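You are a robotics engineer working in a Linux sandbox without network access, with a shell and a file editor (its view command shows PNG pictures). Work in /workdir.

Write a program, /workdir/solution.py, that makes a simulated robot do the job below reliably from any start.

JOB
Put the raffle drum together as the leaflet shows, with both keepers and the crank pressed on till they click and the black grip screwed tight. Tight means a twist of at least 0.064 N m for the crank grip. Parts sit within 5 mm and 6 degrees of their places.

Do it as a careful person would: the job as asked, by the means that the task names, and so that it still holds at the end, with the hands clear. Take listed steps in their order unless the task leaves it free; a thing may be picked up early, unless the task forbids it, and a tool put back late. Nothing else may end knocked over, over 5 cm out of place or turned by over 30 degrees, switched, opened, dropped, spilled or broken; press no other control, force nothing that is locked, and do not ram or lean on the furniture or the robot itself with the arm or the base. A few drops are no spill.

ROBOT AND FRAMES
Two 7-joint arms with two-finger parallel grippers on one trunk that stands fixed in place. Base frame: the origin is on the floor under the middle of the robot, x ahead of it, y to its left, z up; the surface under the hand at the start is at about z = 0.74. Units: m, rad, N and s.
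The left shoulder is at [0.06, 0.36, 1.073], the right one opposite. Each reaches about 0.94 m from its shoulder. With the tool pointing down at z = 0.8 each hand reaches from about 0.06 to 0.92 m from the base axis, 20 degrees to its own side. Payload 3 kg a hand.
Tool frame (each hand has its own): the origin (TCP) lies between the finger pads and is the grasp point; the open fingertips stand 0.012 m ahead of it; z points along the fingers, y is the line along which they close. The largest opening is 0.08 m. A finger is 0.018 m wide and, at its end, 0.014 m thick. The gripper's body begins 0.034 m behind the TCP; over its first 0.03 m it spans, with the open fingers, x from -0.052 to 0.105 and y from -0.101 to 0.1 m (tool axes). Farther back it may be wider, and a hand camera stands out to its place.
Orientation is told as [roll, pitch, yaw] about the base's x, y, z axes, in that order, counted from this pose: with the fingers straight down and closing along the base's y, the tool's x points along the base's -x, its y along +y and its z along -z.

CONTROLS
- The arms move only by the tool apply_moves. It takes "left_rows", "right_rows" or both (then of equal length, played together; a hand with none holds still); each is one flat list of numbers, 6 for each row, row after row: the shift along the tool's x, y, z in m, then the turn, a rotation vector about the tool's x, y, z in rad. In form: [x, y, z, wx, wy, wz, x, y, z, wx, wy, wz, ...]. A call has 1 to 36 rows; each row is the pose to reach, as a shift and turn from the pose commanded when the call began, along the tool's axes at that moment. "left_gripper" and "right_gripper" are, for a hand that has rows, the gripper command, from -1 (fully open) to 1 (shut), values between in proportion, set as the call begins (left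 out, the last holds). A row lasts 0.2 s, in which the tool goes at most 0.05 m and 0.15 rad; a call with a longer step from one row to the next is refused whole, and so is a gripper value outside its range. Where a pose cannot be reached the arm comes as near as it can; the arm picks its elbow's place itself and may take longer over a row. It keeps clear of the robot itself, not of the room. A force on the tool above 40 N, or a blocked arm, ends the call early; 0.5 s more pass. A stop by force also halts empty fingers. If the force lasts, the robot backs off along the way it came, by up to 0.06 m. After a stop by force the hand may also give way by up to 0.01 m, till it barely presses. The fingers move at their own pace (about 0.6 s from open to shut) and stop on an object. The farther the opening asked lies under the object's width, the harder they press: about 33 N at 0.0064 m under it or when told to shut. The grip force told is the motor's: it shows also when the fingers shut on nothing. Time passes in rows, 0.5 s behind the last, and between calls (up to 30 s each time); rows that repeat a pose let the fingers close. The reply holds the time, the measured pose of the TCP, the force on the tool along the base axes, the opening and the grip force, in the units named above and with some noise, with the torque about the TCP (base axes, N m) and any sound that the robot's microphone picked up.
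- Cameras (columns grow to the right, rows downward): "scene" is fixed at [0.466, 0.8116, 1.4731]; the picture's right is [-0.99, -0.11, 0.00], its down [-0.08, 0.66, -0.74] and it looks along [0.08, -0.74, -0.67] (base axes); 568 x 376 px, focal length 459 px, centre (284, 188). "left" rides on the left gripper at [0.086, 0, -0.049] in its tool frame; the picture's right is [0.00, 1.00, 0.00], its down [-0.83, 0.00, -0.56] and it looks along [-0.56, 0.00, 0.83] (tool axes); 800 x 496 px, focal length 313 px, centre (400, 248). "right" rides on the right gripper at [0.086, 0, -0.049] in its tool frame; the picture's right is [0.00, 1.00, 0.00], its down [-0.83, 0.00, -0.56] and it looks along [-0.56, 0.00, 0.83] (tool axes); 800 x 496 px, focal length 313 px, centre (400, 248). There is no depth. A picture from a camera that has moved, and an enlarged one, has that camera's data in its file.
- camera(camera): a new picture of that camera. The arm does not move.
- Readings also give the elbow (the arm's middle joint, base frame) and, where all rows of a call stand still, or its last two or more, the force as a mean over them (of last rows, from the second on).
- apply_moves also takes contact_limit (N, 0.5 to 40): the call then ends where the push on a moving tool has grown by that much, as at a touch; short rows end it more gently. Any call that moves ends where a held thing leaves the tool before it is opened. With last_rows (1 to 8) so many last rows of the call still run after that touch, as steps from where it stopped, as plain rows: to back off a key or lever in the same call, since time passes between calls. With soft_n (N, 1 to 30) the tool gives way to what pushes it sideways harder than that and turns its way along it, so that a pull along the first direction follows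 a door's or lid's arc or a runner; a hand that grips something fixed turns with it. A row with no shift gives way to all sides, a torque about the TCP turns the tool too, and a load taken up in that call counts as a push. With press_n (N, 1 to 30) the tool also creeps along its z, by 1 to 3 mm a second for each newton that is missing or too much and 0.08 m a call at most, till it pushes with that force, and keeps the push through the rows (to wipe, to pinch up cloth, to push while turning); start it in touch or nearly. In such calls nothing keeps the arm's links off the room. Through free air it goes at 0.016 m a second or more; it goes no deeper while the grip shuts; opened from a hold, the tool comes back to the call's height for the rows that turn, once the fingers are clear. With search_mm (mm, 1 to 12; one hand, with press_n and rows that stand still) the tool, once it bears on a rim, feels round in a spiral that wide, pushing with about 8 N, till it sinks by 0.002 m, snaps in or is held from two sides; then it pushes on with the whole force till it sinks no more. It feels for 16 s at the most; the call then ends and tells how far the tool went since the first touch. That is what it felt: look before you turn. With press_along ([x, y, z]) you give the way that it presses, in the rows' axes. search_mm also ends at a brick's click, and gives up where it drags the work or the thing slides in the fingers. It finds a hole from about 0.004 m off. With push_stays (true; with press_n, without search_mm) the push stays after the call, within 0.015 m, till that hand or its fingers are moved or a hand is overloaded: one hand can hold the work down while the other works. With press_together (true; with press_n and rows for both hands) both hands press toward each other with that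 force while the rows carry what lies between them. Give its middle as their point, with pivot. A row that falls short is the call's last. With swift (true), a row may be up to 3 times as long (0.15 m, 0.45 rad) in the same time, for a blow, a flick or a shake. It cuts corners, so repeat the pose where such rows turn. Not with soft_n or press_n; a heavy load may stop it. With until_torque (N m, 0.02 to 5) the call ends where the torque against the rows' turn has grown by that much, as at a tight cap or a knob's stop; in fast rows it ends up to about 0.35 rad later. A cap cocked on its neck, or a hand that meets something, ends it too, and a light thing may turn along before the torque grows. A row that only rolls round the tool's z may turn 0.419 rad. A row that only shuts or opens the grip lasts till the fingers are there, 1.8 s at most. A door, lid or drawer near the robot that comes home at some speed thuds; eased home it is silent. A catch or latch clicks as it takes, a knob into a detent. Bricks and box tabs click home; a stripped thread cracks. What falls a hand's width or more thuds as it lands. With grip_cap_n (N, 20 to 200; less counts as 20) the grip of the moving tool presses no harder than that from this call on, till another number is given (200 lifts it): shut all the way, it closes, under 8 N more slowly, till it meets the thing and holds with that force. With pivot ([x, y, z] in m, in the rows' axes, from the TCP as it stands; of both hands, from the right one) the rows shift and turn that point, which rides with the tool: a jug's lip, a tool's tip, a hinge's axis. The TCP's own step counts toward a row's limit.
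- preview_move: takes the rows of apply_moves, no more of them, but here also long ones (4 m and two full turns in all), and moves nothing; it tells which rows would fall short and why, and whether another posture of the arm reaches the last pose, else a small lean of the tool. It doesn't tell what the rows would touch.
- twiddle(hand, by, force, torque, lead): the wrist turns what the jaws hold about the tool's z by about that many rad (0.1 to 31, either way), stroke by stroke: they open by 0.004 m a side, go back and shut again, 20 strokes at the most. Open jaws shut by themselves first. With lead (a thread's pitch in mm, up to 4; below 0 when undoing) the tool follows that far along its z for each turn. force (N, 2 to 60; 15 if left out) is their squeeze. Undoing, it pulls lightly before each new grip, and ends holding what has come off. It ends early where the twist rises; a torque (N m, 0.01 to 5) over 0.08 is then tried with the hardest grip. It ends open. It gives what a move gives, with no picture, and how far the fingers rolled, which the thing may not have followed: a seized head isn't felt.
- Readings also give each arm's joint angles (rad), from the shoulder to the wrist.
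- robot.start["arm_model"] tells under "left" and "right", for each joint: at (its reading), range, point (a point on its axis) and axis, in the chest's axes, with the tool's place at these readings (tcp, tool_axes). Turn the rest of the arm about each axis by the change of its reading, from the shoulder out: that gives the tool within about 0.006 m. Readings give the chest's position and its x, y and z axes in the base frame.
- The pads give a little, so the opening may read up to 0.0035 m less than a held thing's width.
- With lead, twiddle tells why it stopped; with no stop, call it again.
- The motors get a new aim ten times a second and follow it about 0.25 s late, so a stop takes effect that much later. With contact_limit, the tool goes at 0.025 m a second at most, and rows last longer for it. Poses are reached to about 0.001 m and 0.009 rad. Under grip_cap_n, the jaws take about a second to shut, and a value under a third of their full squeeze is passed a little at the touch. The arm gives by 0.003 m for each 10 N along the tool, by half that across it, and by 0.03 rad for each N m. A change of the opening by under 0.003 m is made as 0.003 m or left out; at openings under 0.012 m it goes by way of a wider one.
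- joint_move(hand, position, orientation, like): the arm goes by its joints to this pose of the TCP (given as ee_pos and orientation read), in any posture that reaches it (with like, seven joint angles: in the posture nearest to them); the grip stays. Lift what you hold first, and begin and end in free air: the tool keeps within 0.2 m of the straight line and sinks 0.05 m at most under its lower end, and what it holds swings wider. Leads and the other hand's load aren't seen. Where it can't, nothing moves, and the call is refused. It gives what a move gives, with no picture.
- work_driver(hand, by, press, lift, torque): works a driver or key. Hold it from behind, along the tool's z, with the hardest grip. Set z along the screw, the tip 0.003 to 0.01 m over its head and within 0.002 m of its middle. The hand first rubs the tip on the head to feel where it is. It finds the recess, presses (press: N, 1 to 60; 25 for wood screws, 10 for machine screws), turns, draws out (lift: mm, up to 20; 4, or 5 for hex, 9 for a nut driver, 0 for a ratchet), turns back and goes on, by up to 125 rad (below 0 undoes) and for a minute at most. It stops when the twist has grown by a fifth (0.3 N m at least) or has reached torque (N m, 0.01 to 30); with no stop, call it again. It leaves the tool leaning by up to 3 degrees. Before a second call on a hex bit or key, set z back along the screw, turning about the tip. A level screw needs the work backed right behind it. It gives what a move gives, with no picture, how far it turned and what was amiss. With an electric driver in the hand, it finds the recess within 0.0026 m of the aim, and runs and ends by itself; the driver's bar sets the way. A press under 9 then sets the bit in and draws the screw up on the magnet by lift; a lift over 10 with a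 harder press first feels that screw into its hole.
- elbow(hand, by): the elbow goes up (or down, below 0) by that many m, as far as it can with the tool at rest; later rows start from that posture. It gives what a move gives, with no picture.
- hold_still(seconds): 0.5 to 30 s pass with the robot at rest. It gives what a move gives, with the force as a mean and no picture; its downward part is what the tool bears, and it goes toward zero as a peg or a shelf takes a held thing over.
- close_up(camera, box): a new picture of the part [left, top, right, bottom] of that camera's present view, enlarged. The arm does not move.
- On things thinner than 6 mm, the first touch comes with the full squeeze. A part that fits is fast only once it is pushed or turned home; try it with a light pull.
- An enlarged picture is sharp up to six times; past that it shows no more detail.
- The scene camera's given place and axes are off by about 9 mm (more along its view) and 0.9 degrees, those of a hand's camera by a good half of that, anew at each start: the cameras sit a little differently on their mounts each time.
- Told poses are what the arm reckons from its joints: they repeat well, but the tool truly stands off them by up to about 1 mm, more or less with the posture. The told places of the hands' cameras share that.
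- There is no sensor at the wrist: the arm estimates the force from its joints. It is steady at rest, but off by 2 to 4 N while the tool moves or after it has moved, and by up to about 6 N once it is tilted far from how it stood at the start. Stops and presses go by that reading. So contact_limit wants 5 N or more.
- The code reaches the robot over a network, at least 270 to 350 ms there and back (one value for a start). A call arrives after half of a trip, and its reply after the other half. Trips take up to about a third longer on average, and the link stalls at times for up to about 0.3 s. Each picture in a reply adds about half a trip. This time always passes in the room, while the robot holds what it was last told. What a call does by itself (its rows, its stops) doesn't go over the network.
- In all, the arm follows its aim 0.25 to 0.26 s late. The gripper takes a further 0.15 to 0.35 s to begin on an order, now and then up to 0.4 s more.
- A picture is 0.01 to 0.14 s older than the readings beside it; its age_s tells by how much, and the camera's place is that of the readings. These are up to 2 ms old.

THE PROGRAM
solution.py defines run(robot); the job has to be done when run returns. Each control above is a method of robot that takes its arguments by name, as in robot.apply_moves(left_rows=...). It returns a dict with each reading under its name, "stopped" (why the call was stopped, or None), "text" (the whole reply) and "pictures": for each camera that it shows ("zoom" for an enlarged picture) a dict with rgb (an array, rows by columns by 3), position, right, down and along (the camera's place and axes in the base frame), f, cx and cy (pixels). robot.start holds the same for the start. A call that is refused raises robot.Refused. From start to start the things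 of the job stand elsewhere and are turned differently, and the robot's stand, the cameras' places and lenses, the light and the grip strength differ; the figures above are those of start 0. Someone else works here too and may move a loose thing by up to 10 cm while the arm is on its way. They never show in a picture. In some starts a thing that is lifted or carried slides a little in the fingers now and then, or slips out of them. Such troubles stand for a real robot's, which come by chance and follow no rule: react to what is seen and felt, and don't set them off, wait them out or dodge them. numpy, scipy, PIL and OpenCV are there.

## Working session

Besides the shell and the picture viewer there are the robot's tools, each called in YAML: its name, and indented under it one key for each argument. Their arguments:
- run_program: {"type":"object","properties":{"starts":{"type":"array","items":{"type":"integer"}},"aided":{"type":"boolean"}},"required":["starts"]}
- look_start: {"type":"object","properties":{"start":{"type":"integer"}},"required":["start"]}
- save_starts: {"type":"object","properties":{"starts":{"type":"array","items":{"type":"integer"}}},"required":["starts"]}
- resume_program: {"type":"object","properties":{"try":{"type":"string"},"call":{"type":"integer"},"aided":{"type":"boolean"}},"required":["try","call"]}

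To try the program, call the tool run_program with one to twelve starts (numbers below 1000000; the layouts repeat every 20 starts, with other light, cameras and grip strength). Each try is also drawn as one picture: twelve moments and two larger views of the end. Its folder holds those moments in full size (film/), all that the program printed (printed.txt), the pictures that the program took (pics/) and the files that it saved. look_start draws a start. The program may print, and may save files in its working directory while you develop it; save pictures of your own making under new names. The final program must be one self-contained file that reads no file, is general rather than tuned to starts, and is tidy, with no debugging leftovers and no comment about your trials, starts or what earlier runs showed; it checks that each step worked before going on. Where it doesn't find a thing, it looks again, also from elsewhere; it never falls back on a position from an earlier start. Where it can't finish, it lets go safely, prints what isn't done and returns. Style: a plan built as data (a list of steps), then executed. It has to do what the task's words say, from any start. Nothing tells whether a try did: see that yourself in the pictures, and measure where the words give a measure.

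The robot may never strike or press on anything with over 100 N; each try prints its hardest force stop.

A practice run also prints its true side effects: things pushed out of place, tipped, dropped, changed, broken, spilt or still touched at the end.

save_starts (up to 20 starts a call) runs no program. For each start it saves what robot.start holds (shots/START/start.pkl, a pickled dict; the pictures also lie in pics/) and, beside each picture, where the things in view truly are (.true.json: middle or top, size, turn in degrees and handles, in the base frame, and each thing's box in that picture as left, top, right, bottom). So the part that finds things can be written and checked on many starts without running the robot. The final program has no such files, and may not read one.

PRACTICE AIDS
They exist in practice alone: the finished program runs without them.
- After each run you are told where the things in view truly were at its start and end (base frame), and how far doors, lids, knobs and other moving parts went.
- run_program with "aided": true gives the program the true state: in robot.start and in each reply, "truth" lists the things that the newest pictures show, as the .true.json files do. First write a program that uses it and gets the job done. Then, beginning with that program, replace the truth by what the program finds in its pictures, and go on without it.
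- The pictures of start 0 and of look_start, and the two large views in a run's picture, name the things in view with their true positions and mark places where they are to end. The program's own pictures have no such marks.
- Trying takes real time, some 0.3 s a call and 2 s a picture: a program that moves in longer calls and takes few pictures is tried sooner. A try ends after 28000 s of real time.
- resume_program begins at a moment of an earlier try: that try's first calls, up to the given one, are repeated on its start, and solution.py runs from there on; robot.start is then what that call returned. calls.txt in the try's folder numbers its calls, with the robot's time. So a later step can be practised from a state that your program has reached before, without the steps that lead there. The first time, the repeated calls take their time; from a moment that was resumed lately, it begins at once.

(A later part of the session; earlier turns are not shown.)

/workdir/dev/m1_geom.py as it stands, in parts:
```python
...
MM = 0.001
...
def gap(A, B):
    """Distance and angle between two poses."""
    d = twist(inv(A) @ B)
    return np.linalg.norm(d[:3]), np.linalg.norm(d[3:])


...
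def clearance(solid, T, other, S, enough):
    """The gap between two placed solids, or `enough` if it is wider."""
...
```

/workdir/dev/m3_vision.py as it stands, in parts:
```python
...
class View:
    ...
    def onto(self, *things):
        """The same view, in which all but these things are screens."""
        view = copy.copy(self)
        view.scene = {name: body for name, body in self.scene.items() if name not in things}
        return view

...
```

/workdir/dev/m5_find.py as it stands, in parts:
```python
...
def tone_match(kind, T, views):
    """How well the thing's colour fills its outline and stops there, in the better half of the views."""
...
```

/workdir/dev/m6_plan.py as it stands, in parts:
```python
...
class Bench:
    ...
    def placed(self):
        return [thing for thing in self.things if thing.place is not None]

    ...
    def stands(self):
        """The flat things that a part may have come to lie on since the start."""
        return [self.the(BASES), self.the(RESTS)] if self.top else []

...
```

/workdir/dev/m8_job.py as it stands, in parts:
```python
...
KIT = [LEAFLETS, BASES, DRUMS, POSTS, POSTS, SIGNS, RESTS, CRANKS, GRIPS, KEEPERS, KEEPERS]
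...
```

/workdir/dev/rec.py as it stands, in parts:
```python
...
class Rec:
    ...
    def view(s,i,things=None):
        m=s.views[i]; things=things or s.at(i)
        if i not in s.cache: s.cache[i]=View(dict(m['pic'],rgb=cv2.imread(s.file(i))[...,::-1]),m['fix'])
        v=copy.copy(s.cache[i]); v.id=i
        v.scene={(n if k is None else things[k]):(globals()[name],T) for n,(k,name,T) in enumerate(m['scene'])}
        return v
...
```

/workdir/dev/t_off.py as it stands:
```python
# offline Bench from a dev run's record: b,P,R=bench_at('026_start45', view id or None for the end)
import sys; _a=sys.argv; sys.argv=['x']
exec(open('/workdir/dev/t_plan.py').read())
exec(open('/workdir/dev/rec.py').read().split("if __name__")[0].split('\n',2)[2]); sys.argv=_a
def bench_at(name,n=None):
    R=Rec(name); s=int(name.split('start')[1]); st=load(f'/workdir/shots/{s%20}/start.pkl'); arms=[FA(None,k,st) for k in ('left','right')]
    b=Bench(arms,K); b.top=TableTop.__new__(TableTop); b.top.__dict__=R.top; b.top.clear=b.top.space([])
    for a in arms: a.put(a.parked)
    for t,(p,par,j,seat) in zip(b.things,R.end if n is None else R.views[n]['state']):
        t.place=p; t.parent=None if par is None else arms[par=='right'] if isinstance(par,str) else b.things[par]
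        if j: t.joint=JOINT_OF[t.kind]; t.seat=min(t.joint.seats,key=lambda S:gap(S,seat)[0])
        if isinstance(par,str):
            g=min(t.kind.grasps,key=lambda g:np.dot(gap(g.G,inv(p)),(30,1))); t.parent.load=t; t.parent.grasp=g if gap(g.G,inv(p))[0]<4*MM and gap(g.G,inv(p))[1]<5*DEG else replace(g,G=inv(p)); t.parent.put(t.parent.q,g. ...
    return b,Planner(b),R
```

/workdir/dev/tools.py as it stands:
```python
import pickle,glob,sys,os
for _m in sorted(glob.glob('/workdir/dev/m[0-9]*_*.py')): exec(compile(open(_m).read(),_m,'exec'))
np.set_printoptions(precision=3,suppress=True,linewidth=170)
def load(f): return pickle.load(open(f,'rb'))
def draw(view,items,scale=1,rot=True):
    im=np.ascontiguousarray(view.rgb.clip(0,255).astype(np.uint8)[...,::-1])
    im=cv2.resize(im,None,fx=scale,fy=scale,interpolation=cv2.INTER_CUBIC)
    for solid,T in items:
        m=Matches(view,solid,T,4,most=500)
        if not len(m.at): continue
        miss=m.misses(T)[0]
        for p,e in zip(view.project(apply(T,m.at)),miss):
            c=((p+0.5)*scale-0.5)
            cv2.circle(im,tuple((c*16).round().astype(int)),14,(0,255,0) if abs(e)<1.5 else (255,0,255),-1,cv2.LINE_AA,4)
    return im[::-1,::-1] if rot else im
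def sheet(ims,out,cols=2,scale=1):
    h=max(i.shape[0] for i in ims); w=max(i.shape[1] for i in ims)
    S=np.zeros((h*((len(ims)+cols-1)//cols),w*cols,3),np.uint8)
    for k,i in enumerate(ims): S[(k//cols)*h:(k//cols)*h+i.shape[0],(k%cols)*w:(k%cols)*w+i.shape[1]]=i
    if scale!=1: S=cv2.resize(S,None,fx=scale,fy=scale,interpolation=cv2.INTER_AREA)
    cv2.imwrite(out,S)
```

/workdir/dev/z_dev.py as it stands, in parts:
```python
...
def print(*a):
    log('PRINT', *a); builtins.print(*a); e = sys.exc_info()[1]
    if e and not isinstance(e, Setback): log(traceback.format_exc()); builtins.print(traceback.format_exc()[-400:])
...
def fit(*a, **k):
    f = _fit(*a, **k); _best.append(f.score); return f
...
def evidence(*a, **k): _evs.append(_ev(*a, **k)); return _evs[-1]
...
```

View /workdir/pics/a.png

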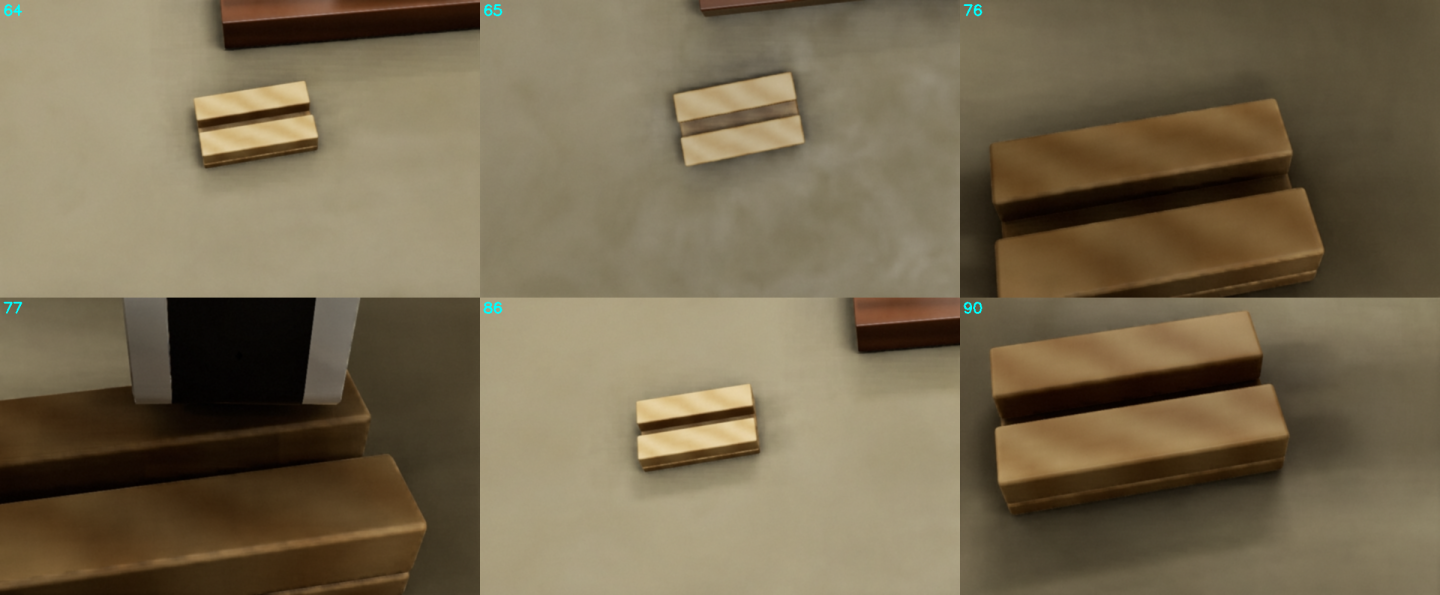

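```bash
cd /workdir && cat dev/m5_find.py dev/m7_sight.py
```

```text
# ---------------------------------------------------------------- finding things on the table

TABLE = 0.741
AREA = np.array([(0.18, -0.7), (1.15, 0.7)])


class Overhead:
    """Views redrawn as seen from above, at any height over the table.

    Once the table's `top` is known, only the edges that are new on it count."""

    def __init__(self, views, cell, area=AREA, top=None):
        self.views, self.cell, self.origin = views, cell, area[0]
        self.grid = np.dstack(np.meshgrid(*(np.arange(a, b, cell) for a, b in area.T), indexing="ij"))
        self.shape = self.grid.shape[:2]
        self.masks = [255 * v.uncovered(2).astype(np.uint8) for v in views]
        self.earlier = top and Overhead(top.views, cell, area)
        self.on_table = top.under(self.grid, top.extent) if top else True
        self.fields = {}

    def pictures(self, height):
        """Each view's picture at that height, and where it is valid."""
        for view, mask in zip(self.views, self.masks):
            to_camera = (inv(view.camera) @ pose((*self.origin, TABLE + height)))[:3]
            lens = np.array([(view.f, 0, view.middle[0]), (0, view.f, view.middle[1]), Z])
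            H = lens @ to_camera[:, (1, 0, 3)] * (self.cell, self.cell, 1)
            rgb, valid = (cv2.warpPerspective(image, H, self.shape[::-1],
                                              flags=cv2.INTER_LINEAR | cv2.WARP_INVERSE_MAP)
                          for image in (view.rgb, mask))
            yield rgb, cv2.erode(valid, np.ones((5, 5))) > 250

    def field(self, height):
        """The direction of the edges (as a doubled angle), strong where all views agree on it."""
        level = round(height / self.cell)
        if level not in self.fields:
            total, count = np.zeros((2, *self.shape), np.float32), np.zeros(self.shape, np.float32)
            for rgb, valid in self.pictures(level * self.cell):
                xx, yy, xy = gradient_products(rgb, 0.8)
                total += np.array([yy - xx, -2 * xy]) * (valid / (xx + yy + 0.03))
                count += valid
            self.fields[level] = total / np.maximum(count, 0.6 * len(self.views))
            if self.earlier:
                self.fields[level] -= self.earlier.field(height)
        return self.fields[level]

    def near_tone(self, tone, height):
        """The cells near which a third of the views or more show that tone."""
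        points = np.dstack([self.grid, np.full(self.shape, TABLE + height)])
        votes = sum(cv2.remap(cv2.blur(v.tones[tone].astype(np.float32), (11, 11)),
                              v.project(points).astype(np.float32), None, cv2.INTER_NEAREST) > 0.1
                    for v in self.views)
        return votes >= len(self.views) / 4

    def candidates(self, kind, rest, count):
        """The poses in which a thing resting that way lines up best with the edges."""
        at, along, _ = kind.solid.seen_edges(apply(inv(rest), 5 * Z))
        at, along = apply(rest, at), along @ rest[:3, :3].T
        chosen = spread(at, 60)
        at, angles = at[chosen], heading(along[chosen].T)
        middle = (at[:, :2].min(0) + at[:, :2].max(0)) / 2
        flat = (at[:, :2] - middle) / self.cell
        rim = int(np.linalg.norm(flat, axis=1).max()) + 2
        fields = {z: np.pad(self.field(z * self.cell), ((0, 0), (rim, rim), (rim, rim)))
                  for z in set(np.round(at[:, 2] / self.cell))}
        best, best_yaw = np.zeros((2, *self.shape), np.float32)
        for yaw in np.linspace(0, 2 * np.pi, 2 * rim + 8, endpoint=False):
            score = np.zeros(self.shape, np.float32)
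            cells = np.round(flat @ turns(2, yaw)[:2, :2].T).astype(int) + rim
            for (i, j), z, angle in zip(cells, np.round(at[:, 2] / self.cell), 2 * (angles + yaw)):
                for plane, weight in zip(fields[z], (np.cos(angle), np.sin(angle))):
                    cv2.scaleAdd(plane[i:i + self.shape[0], j:j + self.shape[1]], weight / len(at), score, score)
            best_yaw[score > best] = yaw
            best = np.maximum(best, score)
        best *= self.on_table
        if kind.tone:
            best *= self.near_tone(kind.tone, apply(rest, kind.solid.centre)[2])
        peaks = np.argwhere((best > 0.15) & (best == cv2.dilate(best, np.ones((7, 7)))))
        peaks = sorted(map(tuple, peaks), key=lambda p: -best[p])[:count]
        return [(best[p], pose((*self.grid[p], TABLE), Z * best_yaw[p]) @ pose((*-middle, 0)) @ rest) for p in peaks]


def gradient_products(rgb, blur):
    dx, dy = (cv2.Sobel(np.sqrt(rgb + 10), -1, *order, scale=1 / 8) for order in ((0, 1), (1, 0)))
    return [cv2.GaussianBlur(cv2.transform(a * b, np.ones((1, 3))), (0, 0), blur)
            for a, b in ((dx, dx), (dy, dy), (dx, dy))]


def tone_match(kind, T, views):
    """How well the thing's colour fills its outline and stops there, in the better half of the views."""
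    matches = []
    for view in views:
        free = view.uncovered(1)
        inner, near, far = (view.covered([(kind.solid, T)], grow) & free for grow in (0, 2, 6))
        if inner.sum() > 30:
            tone = view.tones[kind.tone]
            matches.append(tone[inner].mean() - 2 * tone[far & ~near].sum() / max((far & ~near).sum(), 1))
    return np.mean(sorted(matches)[len(matches) // 2:]) if matches else 0.0


def fit_lying(solid, T, views, reach=5 * MM):
    return fit(solid, T, views, (10, 10, 0.6, 0.05, 0.05, 8), pose(apply(T, solid.centre)), reach)


def fit_leaning(solid, T, views, reach=6 * MM):
    return fit(solid, T, views, (5, 5, 5, 10, 10, 10), pose(apply(T, solid.centre)), reach)


def end_for_end(solid, T):
    middle = pose(apply(T, solid.centre * (solid is not DRUM)))
    return middle @ spin(Z, np.pi) @ inv(middle) @ T


def right_way_round(kind, T, views):
    """Decides between a lying thing's pose and the same turned end for end; tells whether that is beyond doubt."""
    ways = [T, end_for_end(kind.solid, T)]
    if kind is DRUMS:
        marks = [evidence(SQUARE_END, way, views, [(DRUM, way)]) for way in ways]
        return ways[np.argmax(marks)], np.ptp(marks) > 60
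    found, turned = (fit_lying(kind.solid, way, views) for way in ways)
    return turned.T if turned.score > found.score + 0.03 else T, True


def sightings(kind, overhead, taken, rests, settle=fit_lying):
    """Where a thing of that kind may lie outside the solids `taken`, with the merit of each sighting, best first."""
    def is_free(T, overlap):
        return all(clearance(kind.solid, T, *body, 0) > -overlap for body in taken)

    found = []
    for rest in rests:
        free = ((score, T) for score, T in overhead.candidates(kind, rest, 30) if is_free(T, kind.solid.radius / 7))
        for score, T in itertools.islice(free, 5 if kind.tone else 3):
            best = settle(kind.solid, T, overhead.views, max(2 * overhead.cell, 5 * MM))
            best.score += score + (tone_match(kind, best.T, overhead.views) if kind.tone else 0)
            found += [best] * is_free(best.T, 5 * MM)
    return sorted(found, reverse=True)


def any_rest(kind):
    """A part's ways to lie: on the table, on the sign's rest or the like, or on the base."""
    return [pose(height * Z) @ rest for height in (0, 0.013, 0.026) for rest in kind.rests]


def any_lean(kind):
    """A long part's ways to lean on something."""
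    leans = [spin(axis, angle * DEG) @ kind.rests[kind is SIGNS] for axis in (X, Y, -X, -Y) for angle in (14, 32)]
    return [pose(-apply(T, kind.solid.corners)[:, 2].min() * Z) @ T for T in leans if kind.solid.radius > 0.03]


def search(kind, views, taken, top=None):
    """The likeliest pose of a thing of that kind (or None), and whether that is beyond doubt."""
    overhead = Overhead(views, (4 if kind.solid.radius > 0.1 else 2.5) * MM, top=top)
    found = sightings(kind, overhead, taken, kind.rests[:1])
    if found and found[0].score > kind.merit:
        return right_way_round(kind, found[0].T, views)
    if not kind.grasps:
        return None, False
    found = max(sightings(kind, overhead, taken, any_rest(kind))
                + sightings(kind, overhead, taken, any_lean(kind), fit_leaning), default=None)
    return found.T if found and found.score > 0.6 * kind.merit else None, False


def examine(kind, T, views):
    """The pose, lying or leaning, that enlarged views show for a part near T; None if they don't show one."""
    solid, middle = kind.solid, apply(T, kind.solid.centre)[:2]
    overhead = Overhead(views, solid.radius / 30, np.array([middle - 2.2 * solid.radius, middle + 2.2 * solid.radius]))
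    lying = [found.T for found in (fit_lying(solid, T, views), *sightings(kind, overhead, [], any_rest(kind))[:10])]
    lying += [fit_lying(solid, end_for_end(solid, T), views).T for T in lying]
    leaning = [fit_leaning(solid, start, views).T for start in (T, *lying)]
    merits = [evidence(solid, T, views) * weight for poses, weight in ((lying, 1.2), (leaning, 1)) for T in poses]
    best = (lying + leaning)[np.argmax(merits)]
    if max(merits) > 0:
        return right_way_round(kind, best, views)[0] if kind is DRUMS else best


class TableTop:
    """Where the table is bare (or bears only the kit), and where other things lie on it."""

    CELL = 4 * MM
    CLUTTER = 0.022

    def __init__(self, views, kit):
        fine = Overhead(views, self.CELL / 2)
        rough, seen = np.zeros((2, *fine.grid[::2, ::2].shape[:2]), int)
        for rgb, valid in fine.pictures(0):
            detail = np.sqrt(cv2.GaussianBlur(rgb, (0, 0), 0.6)) - np.sqrt(cv2.GaussianBlur(rgb, (0, 0), 1.5))
            valid = ~grown(~valid, 2)
            rough += grown(valid & (np.linalg.norm(detail, axis=2) > 0.2), 2)[::2, ::2]
            seen += valid[::2, ::2]
        self.views, self.grid = views, fine.grid[::2, ::2]
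        smooth = np.where(seen > 0, rough < seen.clip(max=2), self.footprint(kit, 0.05)) | self.footprint(kit, 0.008)
        _, patches = cv2.connectedComponents((~grown(~smooth, 3)).astype(np.uint8))
        self.bare = ~grown(~grown(np.isin(patches, patches[self.footprint(kit)]) & (patches > 0), 7), 4)
        rows, columns = (np.flatnonzero(count > 0.35 * count.max()) for count in map(self.bare.sum, (1, 0)))
        top = np.zeros_like(self.bare)
        top[rows[0]:rows[-1], columns[0]:columns[-1]] = True
        self.front = self.grid[rows[0], 0, 0]
        self.extent = grown(top | self.bare, 3)
        self.clutter = top & grown(~grown(self.bare, 5), 2)
        self.clear = self.space([])

    def cells(self, points):
        cells = np.round((np.asarray(points)[..., :2] - AREA[0]) / self.CELL).astype(int)
        return cells.clip(0, np.array(self.grid.shape[:2]) - 1)

    def footprint(self, bodies, margin=0.0):
        mask = np.zeros(self.grid.shape[:2], np.uint8)
        for solid, T in bodies:
            cells = self.cells(apply(T, solid.corners))[:, ::-1]
            cv2.fillConvexPoly(mask, cv2.convexHull(cells.astype(np.int32)), 1)
        return grown(mask, round(margin / self.CELL))

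    def space(self, bodies):
        """For each cell, the distance to the nearest of the bodies, other things or the table's edge."""
        return cv2.distanceTransform((self.bare & ~self.footprint(bodies)).astype(np.uint8), cv2.DIST_L2, 5) * self.CELL

    def under(self, points, chart):
        return chart[tuple(np.moveaxis(self.cells(points), -1, 0))]

    def inland(self, points):
        """How far the points are from the table's edge and the other things on it."""
        return self.under(points, self.clear)

    def height(self, points):
        """How high the points are over the table and the other things on it."""
        return points[:, 2] - TABLE - self.CLUTTER * self.under(points, self.clutter)


def grown(mask, cells):
    disc = cv2.getStructuringElement(cv2.MORPH_ELLIPSE, (2 * cells + 1,) * 2)
    return cv2.dilate(mask.astype(np.uint8), disc) > 0


# ---------------------------------------------------------------- keeping track of things

SEEN, SEEN_IN_HAND = 0.5, 0.62
SITE = box((-125, 160), (-75, 75), (0, 200)).corners


def look(bench, arm, points=None, zoom=4):
    """A view from the arm's camera, if points are given an enlarged one of these."""
    view, other = View(arm.picture(points, zoom), arm.fix), bench.other(arm)
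    hands = gripper(view.tool, arm.width + 2.6 * MM * bool(arm.load))[1:] + gripper(other.T, other.width)
    view.scene = {thing: thing.body for thing in bench.placed()} | dict(enumerate(hands))
    return view


def sight(thing, views):
    """Fits a thing to the views: where it should be and, if it isn't plainly there, round about."""
    solid, own, T = thing.kind.solid, [view.onto(thing) for view in views], thing.T

    def settle(start, reach=5 * MM):
        if thing.joint:
            return fit(solid, start, own, thing.joint.play, reach=reach)
        if thing.parent:
            return fit(solid, start, own, (0.5, 0.5, 0.5, 0.7, 0.7, 0.7), thing.parent.T, reach)
        return fit_lying(solid, start, own, reach)

    first, about = [T], [pose((x, y, 0)) @ T for x, y in itertools.product((0, -0.008, 0.008), repeat=2)]
    if thing.joint:
        first = [thing.parent.T @ thing.seat]
    if thing.joint is FORKS:
        first = [first[0] @ spin(X, twist(inv(first[0]) @ T)[3] + a * DEG) for a in (0, -10, 10, -22, 22)]
    if thing.joint is SQUARE:
        about += [T @ spin(Z, a * DEG) for a in (-10, 10, -20, 20)]
    if thing.kind is BASES:
        about += [T @ seat @ spin(Z, way * a * DEG) @ inv(seat)
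                  for seat in MORTISE.seats for way in (-1, 1) for a in range(4, 33, 4)]
    return best_fit(map(settle, first), map(settle, [T]), (settle(start, 10 * MM) for start in about))


def locate(thing, views):
    """Corrects the place of a thing and of what it is mounted on; tells whether it is there."""
    if thing.joint:
        locate(thing.parent, views)
    found = sight(thing, views)
    if seen(found):
        thing.T = found.T
    return seen(found)


def seen(found):
    return found.score > SEEN and found.share > 0.12


def in_sight(thing, view):
    return Matches(view.onto(thing), *thing.body, 1).share > 0.2


def aim_at_guide(joint, host, seat, views):
    """Corrects the host's place by the very hole or pin that the part has to meet."""
    slack = (1, 1, 0.01, 0.01, 0.01, 1 if joint is SLOT else 0.01)
    found = fit(joint.guide, host.T @ seat, [view.onto(host) for view in views], slack, reach=2 * MM)
    if found.score > 0.65:
        host.T = found.T @ inv(seat)


def sight_load(part, view):
    """Fits a part to a view from the hand that holds it; it may have slid, swung or rolled in the fingers."""
    solid, axis, own, tool = part.kind.solid, part.kind.axis, [view.onto(part)], view.tool
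    slack, rolls = ((3, 1, 3, 0.5, 6, 3), [pose()]) if axis is None else (
        (3, 1, 3, 8, 8, 8), [spin(axis, roll * DEG) for roll in (0, -16, 16)])
    held = fit(solid, tool @ part.place, own, (1, 1, 0.03, 0.3, 0.1, 2), tool, 2.5 * MM)
    if held.score > 0.7 and abs((inv(tool) @ held.T @ inv(part.place))[0, 3]) < 0.5 * MM:
        return held

    def slid(shifts, tilts):
        for (x, z), tilt, roll in itertools.product(shifts, tilts, rolls):
            start = tool @ pose((x * MM, 0, z * MM), Y * tilt * DEG) @ part.place @ roll
            yield fit(solid, start, own, slack, tool, 5 * MM)

    return best_fit([fit(solid, held.T, own, slack, tool, 1.5 * MM), *slid([(0, 0)], [0])],
                    slid([(0, 0), (0, 6), (-5, 0), (5, 0)], (0, -8, 8, -20, 20)),
                    slid(itertools.product((-12, 12, -20, 20, -28, 28), (-3, 4)), (0, -12, 12)),
                    slid([(0, 0), (0, 6)], [*range(-90, -29, 10), *range(30, 91, 10)]))


def find_roll(bench, views):
    """Decides which of the mounted drum's six sides is up: by the crank once that is on, else by the hatch."""
    drum, crank, grip = map(bench.the, (DRUMS, CRANKS, GRIPS))
    ways = [drum.T @ spin(X, k * 60 * DEG) for k in range(6)]
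    if crank.joint:
        views = [view.onto(crank, grip) for view in views]
        marks = [evidence(CRANK, fit(CRANK, T @ crank.seat, views, SQUARE.play).T, views) for T in ways]
    else:
        marks = [evidence(HATCH, T, [view.onto(drum) for view in views]) for T in ways]
    if max(marks) > max(marks[0], 0) + 25:
        drum.T = ways[np.argmax(marks)]


def on_a_seat(bench, kind, views):
    """The pose of a part of that kind that has dropped onto one of its free seats, or None."""
    joint = JOINT_OF.get(kind)
    seats = [host.T @ seat for host, seat in bench.free_seats(joint) if host.joint or host.kind is BASES] if joint else []
    found = max((fit(kind.solid, S @ pose(height * MM * Z), views, (1, 1, 4, 3, 3, 3), reach=5 * MM)
                 for S in seats for height in np.arange(0, joint.depth, 5)), default=None)
    return found.T if found and found.score > 0.7 and found.share > 0.3 else None


def stage(bench, views):
    """Brings the views' scenes up to date."""
    for view in views:
        view.scene |= {thing: thing.body for thing in bench.placed() if thing.parent not in bench.arms}


def find_fixtures(bench, views):
    """Finds the leaflet and the base, where they were or else anywhere on the table; tells whether it did."""
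    leaflet, base, found = bench.the(LEAFLETS), bench.the(BASES), False
    for thing in (leaflet, base):
        found = thing.place is not None and locate(thing, views)
        if not found:
            taken = [leaflet.body] if thing is base and leaflet.place is not None else []
            T, found = search(thing.kind, [view.onto(thing, *bench.mounted()) for view in views], taken)
            thing.place = T if found else thing.place
        stage(bench, views)
    return found and leaflet.place is not None


def take_stock(bench, views, site_views):
    """Checks that the parts are where they were and searches for those that aren't.

    Returns the parts that need a closer look, each with its likeliest pose."""
    sign, rest = bench.the(SIGNS), bench.the(RESTS)
    missing, doubtful = [], []
    stage(bench, site_views)
    for thing in bench.things:
        if thing.parent not in bench.arms and (thing.kind.grasps or thing is rest and sign.joint):
            found = thing.place is not None and sight(thing, site_views if thing.joint else views)
            if found and seen(found):
                thing.T = found.T
            elif not found or found.share > 0.3:
                missing.append(thing)
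            if thing.joint is FORKS:
                find_roll(bench, site_views)
    views, site_views = ([view.onto(*missing) for view in some] for some in (views, site_views))
    for thing in missing:
        if thing is not rest and not thing.joint:
            thing.lay(None)
    for thing in missing:
        taken = [other.body for other in bench.placed() if other not in (thing, rest)]
        T, sure = on_a_seat(bench, thing.kind, site_views) if site_views else None, True
        if T is None:
            T, sure = search(thing.kind, [view.onto(*bench.stands()) for view in views], taken, bench.top)
            sure = thing is rest or sure and not bench.top
        if T is not None and not sure:
            doubtful.append((thing, T))
        if T is not None and not thing.joint:
            thing.place = T
            if thing is sign and rest.place is None:
                rest.place = T @ inv(SIGNS.rests[0])
            stage(bench, views)
    return doubtful
```

```bash
cd /workdir && export OMP_NUM_THREADS=1 OPENBLAS_NUM_THREADS=1 && RAW=1 python dev/rec.py 036_start240 56 57 58 59 61 63
```

```text
(no output)
```

View /workdir/pics/a.png

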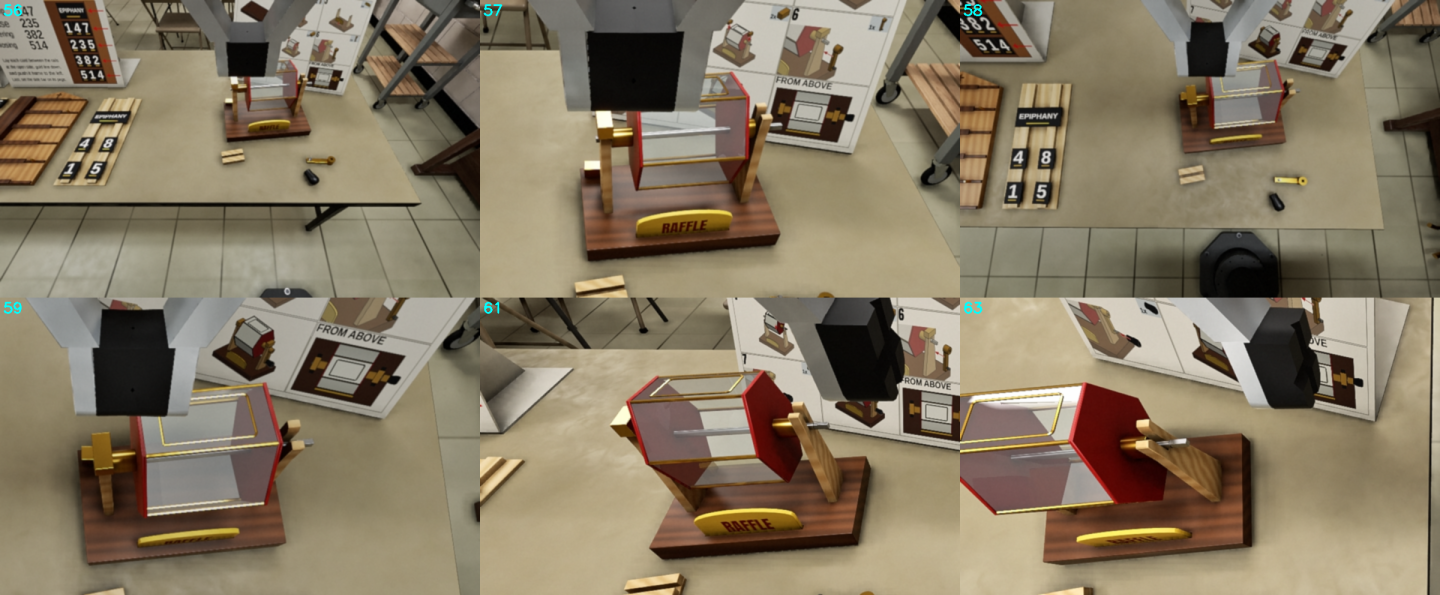

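```bash
cd /workdir && cat dev/t_lost.py; cat dev/m3_vision.py
```

```text
# replay every search for a lost part in dev runs
exec(open('/workdir/dev/t_off.py').read())
import re
for d in sorted(sum((glob.glob('/workdir/runs/'+a) for a in sys.argv[1:]),[])):
    name=d.split('/')[-1]; L=open(d+'/log.txt').read().split('\n'); ids=None
    for n,l in enumerate(L):
        if 'sight leaflet' in l: ids=eval(re.search(r'\[[0-9, ]*\]',l).group())
        if ' search ' in l and ids and len(ids)<5:
            ex=next((x for x in L[n:n+12] if 'examine' in x),'')
            b,P,R=bench_at(name,ids[0]); b0=bench_at(name,4)[0]; b.top.views=[R.view(i,b0.things) for i in range(4)]; stage(b0,b.top.views); b.top.extent=grown(b.top.bare|b.top.clutter,5)
            views=[R.view(i,b.things) for i in ids]; site=[R.view(i+1,b.things) for i in ids]; ids=None; sc=[]
            _s=sightings
            def sightings(*a):
                r=_s(*a); sc.extend((f.score,apply(f.T,a[0].solid.centre)) for f in r); return r
            t0=time.time(); find_fixtures(b,views); D=take_stock(b,views,site); sightings=_s
            for t,T in D:
                c=apply(T,t.kind.solid.centre); top=max(s for s,p in sc if np.linalg.norm(p-c)<0.03); junk=max([s for s,p in sc if np.linalg.norm(p-c)>0.05],default=0)
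                close=[R.view(i,b.things).onto(t,*b.stands()) for i in eval(re.search(r'\[[0-9, ]*\]',ex).group())] if ex else []
                T2=examine(t.kind,T,close) if close and 'False' not in ex else examine(t.kind,T,[v.onto(t,*b.stands()) for v in site])
                print(name,t.kind.name,T[:3,3],'%.2f/%.2f'%(top,junk),T2 is not None and (T2[:3,3].round(3).tolist(),T2[2,:3].round(2).tolist()),'WAS',ex.split('] ',1)[-1],'%.0fs'%(time.time()-t0),flush=True)
            if not D: print(name,'nothing',l)
            elif os.environ.get('ROUTE'): t.lay(T2); print(P.at_hand(t.kind),[(m.action,m.arm.name,round(m.cost,1)) for m in P.route(t,JOINT_OF[t.kind]) or []],bool(cheapest(P.fishing(t,P.obstacles(t)))))


# ---------------------------------------------------------------- fitting solids to pictures

MOUNT = pose((0.0864, 0, -0.049), np.c_[Y, unit([-0.8268, 0, -0.5625]), unit([-0.5625, 0, 0.8268])])


class View:
    """A picture and the camera that took it; `fix` corrects the camera's told place.

    `scene` names the placed solids that may hide one another in it."""

    def __init__(self, picture, fix):
        self.rgb = cv2.GaussianBlur(np.asarray(picture["rgb"], np.float32), (0, 0), 0.8)
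        self.f = float(picture["f"])
        self.middle = np.array([picture["cx"], picture["cy"]]) - 0.5
        self.size = np.array(self.rgb.shape[1::-1])
        self.told = frame(picture["position"], picture["along"], picture["right"])
        self.fix = fix
        self.scene = {}

    def onto(self, *things):
        """The same view, in which all but these things are screens."""
        view = copy.copy(self)
        view.scene = {name: body for name, body in self.scene.items() if name not in things}
        return view

    @property
    def screens(self):
        return self.scene.values()

    @property
    def camera(self):
        return self.told @ self.fix

    @property
    def tool(self):
        return self.told @ inv(MOUNT)

    def project(self, points):
        local = apply(inv(self.camera), points)
        return self.f * local[..., :2] / np.maximum(local[..., 2:], 1e-3) + self.middle

    def inside(self, pixels, border=0):
        return np.all((pixels >= border) & (pixels <= self.size - 1 - border), axis=-1)

    def sample(self, pixels):
        return cv2.remap(self.rgb, pixels.astype(np.float32), None, cv2.INTER_LINEAR,
                         borderMode=cv2.BORDER_REPLICATE)

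    def hidden(self, points, bodies, grow=1 * MM):
        out = np.zeros(len(points), bool)
        for solid, T in bodies:
            back = inv(T)
            out |= solid.hides(apply(back, self.camera[:3, 3]), apply(back, points), grow)
        return out

    def covered(self, bodies, grow=0):
        """A mask of the pixels that the placed solids cover."""
        mask = np.zeros(self.rgb.shape[:2], np.uint8)
        for solid, T in bodies:
            for piece in solid.pieces:
                corners = self.project(apply(T, piece.corners)).clip(-1e4, 1e4).round().astype(np.int32)
                cv2.fillConvexPoly(mask, cv2.convexHull(corners), 1)
        return cv2.dilate(mask, np.ones((2 * grow + 1,) * 2)) > 0

    def uncovered(self, grow):
        return ~self.covered(self.screens, grow)

    @cached_property
    def tones(self):
        """Masks of the yellow and the black pixels, judged against the colour of the table."""
        table = np.median(self.rgb[:int(0.6 * self.size[1]):4, ::4], axis=(0, 1))
        r, g, b = np.moveaxis(np.log((self.rgb + 12) / (table + 12)), 2, 0)
        return {"yellow": (g - b > 0.3) & (r - g < 0.6 * (g - b)),
                "black": (r + g < -1.5) & (r - g < 0.12) & (g - b < 0.08)}


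class Matches:
    """For the edge points of a solid in one view, the picture's edges within `reach` pixels."""

    def __init__(self, view, solid, T, reach, most=450):
        self.view = view
        at, along, outline = solid.seen_edges(apply(inv(T), view.camera[:3, 3]))
        points = apply(T, at)
        pixels = view.project(points)
        tangent = view.project(apply(T, at + 0.1 * MM * along)) - pixels
        keep = np.flatnonzero(view.inside(pixels, 4) & ~view.hidden(points, view.screens))
        self.share = len(keep) / max(len(at), 1)
        keep = keep[np.unique(np.linspace(0, len(keep) - 1, min(most, len(keep))).astype(int))]
        self.at, self.outline, pixels, tangent = at[keep], outline[keep], pixels[keep], unit(tangent[keep])
        self.normal = tangent[:, ::-1] * (1, -1)
        self.places = self.strength = np.zeros((0, 3))
        if not len(keep):
            return
        steps = np.arange(-reach - 2, reach + 3)
        grid = pixels[:, None] + steps[:, None] * self.normal[:, None]
        profile = sum(view.sample(grid + k * tangent[:, None]) for k in (-2, 0, 2)) / 3
        profile *= 10 / np.sqrt(profile.mean(1, keepdims=True) + 10)
        slope = np.linalg.norm(profile[:, 2:] - profile[:, :-2], axis=2) / 2
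        left, mid, right = slope[:, :-2], slope[:, 1:-1], slope[:, 2:]
        peak = (mid >= left) & (mid > right) & (mid > np.maximum(2.0, 0.25 * mid.max(1, keepdims=True)))
        offset = steps[2:-2] + 0.5 * (left - right) / np.minimum(left - 2 * mid + right, -1e-6)
        best = np.argsort(-mid * peak, axis=1)[:, :3]
        self.strength = np.take_along_axis(mid * peak, best, 1)
        self.places = np.where(self.strength > 0, np.take_along_axis(offset, best, 1), 1e4)
        self.places += np.sum(pixels * self.normal, 1, keepdims=True)

    def misses(self, T):
        """Pixel distances to the nearest edges, their weights, and their rates by the pose."""
        view = self.view
        to_camera = inv(view.camera) @ T
        p = apply(to_camera, self.at)
        flat = p[:, :2] / p[:, 2:]
        all_misses = np.sum((view.f * flat + view.middle) * self.normal, 1, keepdims=True) - self.places
        nearest = np.abs(all_misses).argmin(1)[:, None]
        miss = np.take_along_axis(all_misses, nearest, 1)[:, 0]
        strength = np.take_along_axis(self.strength, nearest, 1)[:, 0]
        rate = np.c_[self.normal, -np.sum(self.normal * flat, 1)] * view.f / p[:, 2:]
        own = rate @ to_camera[:3, :3]
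        weight = np.minimum(strength / 10, 1) * np.where(self.outline, 1, 0.6)
        return miss, weight, np.c_[own, np.cross(self.at, own)]


def trust(miss, width):
    return (1 - np.minimum((miss / width) ** 2, 1)) ** 2


@dataclass(order=True)
class Fit:
    T: np.ndarray = field(compare=False)
    score: float
    share: float


def fit(solid, guess, views, slack, axes=None, reach=4 * MM, fine=0.4 * MM):
    """Moves a solid till its edges lie on the pictures' edges.

    `slack` is how far the guess may be off (mm along, degrees about the `axes`, by default the solid's
    own). The score is the share of the edge points in sight that found an edge."""
    T = guess
    A = np.eye(4) if axes is None else inv(axes) @ guess
    to_axes = np.kron(np.eye(2), A[:3, :3])
    to_axes[:3, 3:] = np.cross(A[:3, 3], A[:3, :3].T).T
    to_axes /= (np.repeat([MM, DEG], 3) * slack)[:, None]
    stiffness = to_axes.T @ to_axes
    scales = [v.f / max(np.linalg.norm(apply(T, solid.centre) - v.camera[:3, 3]), 0.03) for v in views]
    rounds = max(2, int(np.ceil(np.log(reach / fine) / np.log(1.7))) + 1)
    for width in [*np.geomspace(reach, fine, rounds), fine]:
        widths = [max(width * s, 2.0) for s in scales]
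        matches = [Matches(v, solid, T, int(w + 2)) for v, w in zip(views, widths)]
        for _ in range(3):
            H, g = stiffness.copy(), stiffness @ twist(inv(guess) @ T)
            for m, w in zip(matches, widths):
                miss, weight, J = m.misses(T)
                weight = weight * trust(miss, w * 1.2) / (2 + 0.3 * w) ** 2
                H += J.T @ (J * weight[:, None])
                g += J.T @ (miss * weight)
            step = -np.linalg.solve(H, g)
            T = T @ pose(step[:3], step[3:])
    hits = np.concatenate([np.abs(m.misses(T)[0]) < 0.75 * w for m, w in zip(matches, widths)])
    return Fit(T, float(hits.mean()) if len(hits) > 15 else 0.0, max(m.share for m in matches))


def best_fit(*rounds):
    """The best of a round of fits. While that leaves doubt the next round is tried, and has to do clearly better."""
    best = max(rounds[0])
    for fits in rounds[1:]:
        if best.score < 0.7 and best.share > 0.1 and (other := max(fits)).score > max(best.score + 0.1, 0.6):
            best = other
    return best


def evidence(solid, T, views, within=()):
    """Above zero where the pictures show most of the solid's edges at just that pose."""
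    total = 0.0
    for view in views:
        width = max(1.2, 0.8 * MM * view.f / np.linalg.norm(apply(T, solid.centre) - view.camera[:3, 3]))
        matches = Matches(view, solid, T, int(width + 2), most=2000)
        miss, weight, _ = matches.misses(T)
        in_sight = ~view.hidden(apply(T, matches.at), within, -0.2 * MM)
        total += np.sum(((np.abs(miss) < width) * np.minimum(3 * weight, 1) - 0.45)[in_sight])
    return total


def locate_camera(pictures, fix, reach, steps=0):
    """Corrects a hand camera's place on its mount from the outlines of the open pads."""
    views = [View(p, fix) for p in pictures]
    for view in views:
        view.told = MOUNT
    best = Fit(np.eye(4), 0, 0)
    for shift in sorted(itertools.product(range(-steps, steps + 1), repeat=3), key=np.linalg.norm):
        guess = pose(MOUNT[:3, :3] @ (np.array(shift) * (1, 1, 2) * reach))
        best = max(best, fit(OPEN_PADS, guess, views, (10, 10, 10, 0.6, 0.6, 0.6), reach=reach, fine=0.2 * MM))
        if best.score > 0.9:
            break
    return inv(MOUNT) @ inv(best.T) @ MOUNT @ fix, best.score
```

```bash
cd /workdir && export OMP_NUM_THREADS=1 OPENBLAS_NUM_THREADS=1 && cat > dev/t_ex.py <<'E'
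exec(open('/workdir/dev/t_off.py').read())
for d in sorted(sum((glob.glob('/workdir/runs/'+a) for a in sys.argv[1:]),[])):
    name=d.split('/')[-1]
    try: R=Rec(name)
    except Exception as e: continue
    for kind,k,vs,st,T,sc in R.rec:
        if kind!='examine': continue
        b,P,_=bench_at(name,vs[0]); K_=KIT[k]
        t=min([x for x in b.things if x.kind is K_ and x.place is not None],key=lambda x:gap(x.T,T)[0])
        close=[R.view(i,b.things).onto(t,*b.stands()) for i in vs]
        f=fit(K_.solid,T,close,(0.3,)*6,reach=1*MM)
        over=min(clearance(K_.solid,T,*o.body,0.01) for o in b.placed() if o is not t)
        print(name,K_.name,'fit %.2f/%.2f ev %.0f tone %s over %.1f'%(f.score,f.share,evidence(K_.solid,T,close),K_.tone and '%.2f'%tone_match(K_,T,close),over*1000),flush=True)
E
timeout 550 python dev/t_ex.py '02[6-9]*' '03[0-6]*'
```

```text
026_start41 post fit 0.78/1.00 ev 401 tone None over 10.0
026_start43 post fit 0.71/1.00 ev 421 tone None over 10.0
026_start44 drum fit 0.82/1.00 ev 1160 tone None over 10.0
026_start44 post fit 0.91/1.00 ev 690 tone None over 10.0
026_start45 drum fit 0.64/1.00 ev 510 tone None over 10.0
026_start51 crank fit 0.73/1.00 ev 426 tone 0.84 over 10.0
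027_start64 drum fit 0.64/1.00 ev 447 tone None over 10.0
027_start65 post fit 0.62/1.00 ev 233 tone None over 3.9
027_start67 keeper fit 0.60/1.00 ev 258 tone 0.89 over 10.0
027_start67 keeper fit 0.71/1.00 ev 237 tone 0.92 over 10.0
027_start68 post fit 0.90/1.00 ev 704 tone None over 9.0
027_start76 post fit 0.85/1.00 ev 551 tone None over 10.0
027_start78 sign fit 0.50/1.00 ev 156 tone 0.87 over -0.2
028_start84 post fit 0.83/1.00 ev 534 tone None over 10.0
028_start85 post fit 0.75/1.00 ev 412 tone None over 10.0
028_start85 keeper fit 0.64/0.91 ev 111 tone 0.41 over -10.5
028_start85 sign fit 0.67/1.00 ev 101 tone 0.08 over 8.8
028_start89 sign fit 0.63/1.00 ev 227 tone 0.84 over -1.7
029_start100 drum fit 0.65/1.00 ev 495 tone None over 10.0
029_start105 drum fit 0.74/1.00 ev 915 tone None over 10.0
029_start106 post fit 0.72/1.00 ev 407 tone None over 10.0
029_start106 post fit 0.89/0.98 ev 579 tone None over 10.0
029_start109 crank fit 0.63/1.00 ev 351 tone 0.83 over 10.0
029_start109 grip fit 0.66/1.00 ev 156 tone 0.47 over 10.0
029_start113 sign fit 0.69/1.00 ev 326 tone 0.75 over -1.5
029_start113 sign fit 0.80/1.00 ev 407 tone 0.86 over 10.0
029_start118 post fit 0.59/1.00 ev 295 tone None over 10.0
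029_start118 crank fit 0.59/1.00 ev 290 tone 0.70 over 10.0
029_start118 grip fit 0.58/1.00 ev 131 tone 0.29 over 3.8
029_start119 post fit 0.69/0.80 ev 261 tone None over 10.0
029_start119 drum fit 0.65/0.96 ev 511 tone None over 10.0
029_start119 crank fit 0.71/1.00 ev 498 tone 0.78 over 10.0
029_start119 crank fit 0.68/1.00 ev 447 tone 0.76 over 10.0
029_start119 grip fit 0.77/1.00 ev 239 tone 0.64 over 10.0
030_start122 post fit 0.84/1.00 ev 579 tone None over 10.0
030_start122 keeper fit 0.76/1.00 ev 291 tone 0.55 over 10.0
030_start122 grip fit 0.59/1.00 ev 92 tone 0.50 over 10.0
030_start123 drum fit 0.69/1.00 ev 818 tone None over 10.0
030_start127 post fit 0.52/1.00 ev 211 tone None over 10.0
030_start135 drum fit 0.77/1.00 ev 854 tone None over 10.0
030_start138 crank fit 0.63/1.00 ev 475 tone 0.86 over 10.0
030_start138 grip fit 0.51/0.82 ev 7 tone 0.00 over 10.0
033_start203 post fit 0.81/1.00 ev 551 tone None over 10.0
033_start209 drum fit 0.72/1.00 ev 820 tone None over 10.0
033_start209 keeper fit 0.65/1.00 ev 451 tone 0.70 over -3.3
033_start214 sign fit 0.72/1.00 ev 391 tone 0.79 over -0.1
033_start214 drum fit 0.70/1.00 ev 704 tone None over 10.0
033_start217 post fit 0.77/1.00 ev 551 tone None over 8.1
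033_start217 drum fit 0.73/1.00 ev 631 tone None over 10.0
033_start222 post fit 0.85/1.00 ev 565 tone None over 10.0
033_start222 keeper fit 0.66/1.00 ev 466 tone 0.82 over 10.0
033_start227 drum fit 0.65/1.00 ev 415 tone None over 10.0
033_start227 crank fit 0.54/1.00 ev 244 tone 0.81 over 10.0
033_start232 crank fit 0.61/1.00 ev 292 tone 0.84 over 10.0
033_start232 post fit 0.66/1.00 ev 356 tone None over 10.0
033_start239 grip fit 0.64/1.00 ev 159 tone 0.49 over 10.0
035_start209 keeper fit 0.70/1.00 ev 591 tone 0.78 over 10.0
036_start240 drum fit 0.77/1.00 ev 923 tone None over 10.0
036_start240 post fit 0.85/1.00 ev 724 tone None over 1.7
036_start240 keeper fit 0.58/1.00 ev 345 tone 0.05 over -1.9
036_start240 keeper fit 0.50/1.00 ev 251 tone 0.07 over -1.9
036_start240 keeper fit 0.55/1.00 ev 297 tone 0.07 over -2.8
036_start244 post fit 0.79/1.00 ev 484 tone None over 10.0
036_start249 drum fit 0.72/1.00 ev 728 tone None over 10.0
036_start249 drum fit 0.66/1.00 ev 571 tone None over 10.0
036_start250 crank fit 0.72/1.00 ev 482 tone 0.82 over 10.0
036_start251 crank fit 0.60/1.00 ev 429 tone 0.82 over 10.0
036_start251 post fit 0.78/1.00 ev 473 tone None over 10.0
036_start251 grip fit 0.71/1.00 ev 228 tone 0.78 over 10.0
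036_start251 grip fit 0.58/1.00 ev 168 tone 0.49 over 10.0
036_start256 sign fit 0.57/1.00 ev 215 tone 0.83 over -0.1
036_start258 crank fit 0.62/1.00 ev 424 tone 0.81 over 10.0
036_start258 crank fit 0.59/1.00 ev 373 tone 0.79 over 10.0
036_start258 crank fit 0.65/1.00 ev 256 tone 0.71 over 10.0
```

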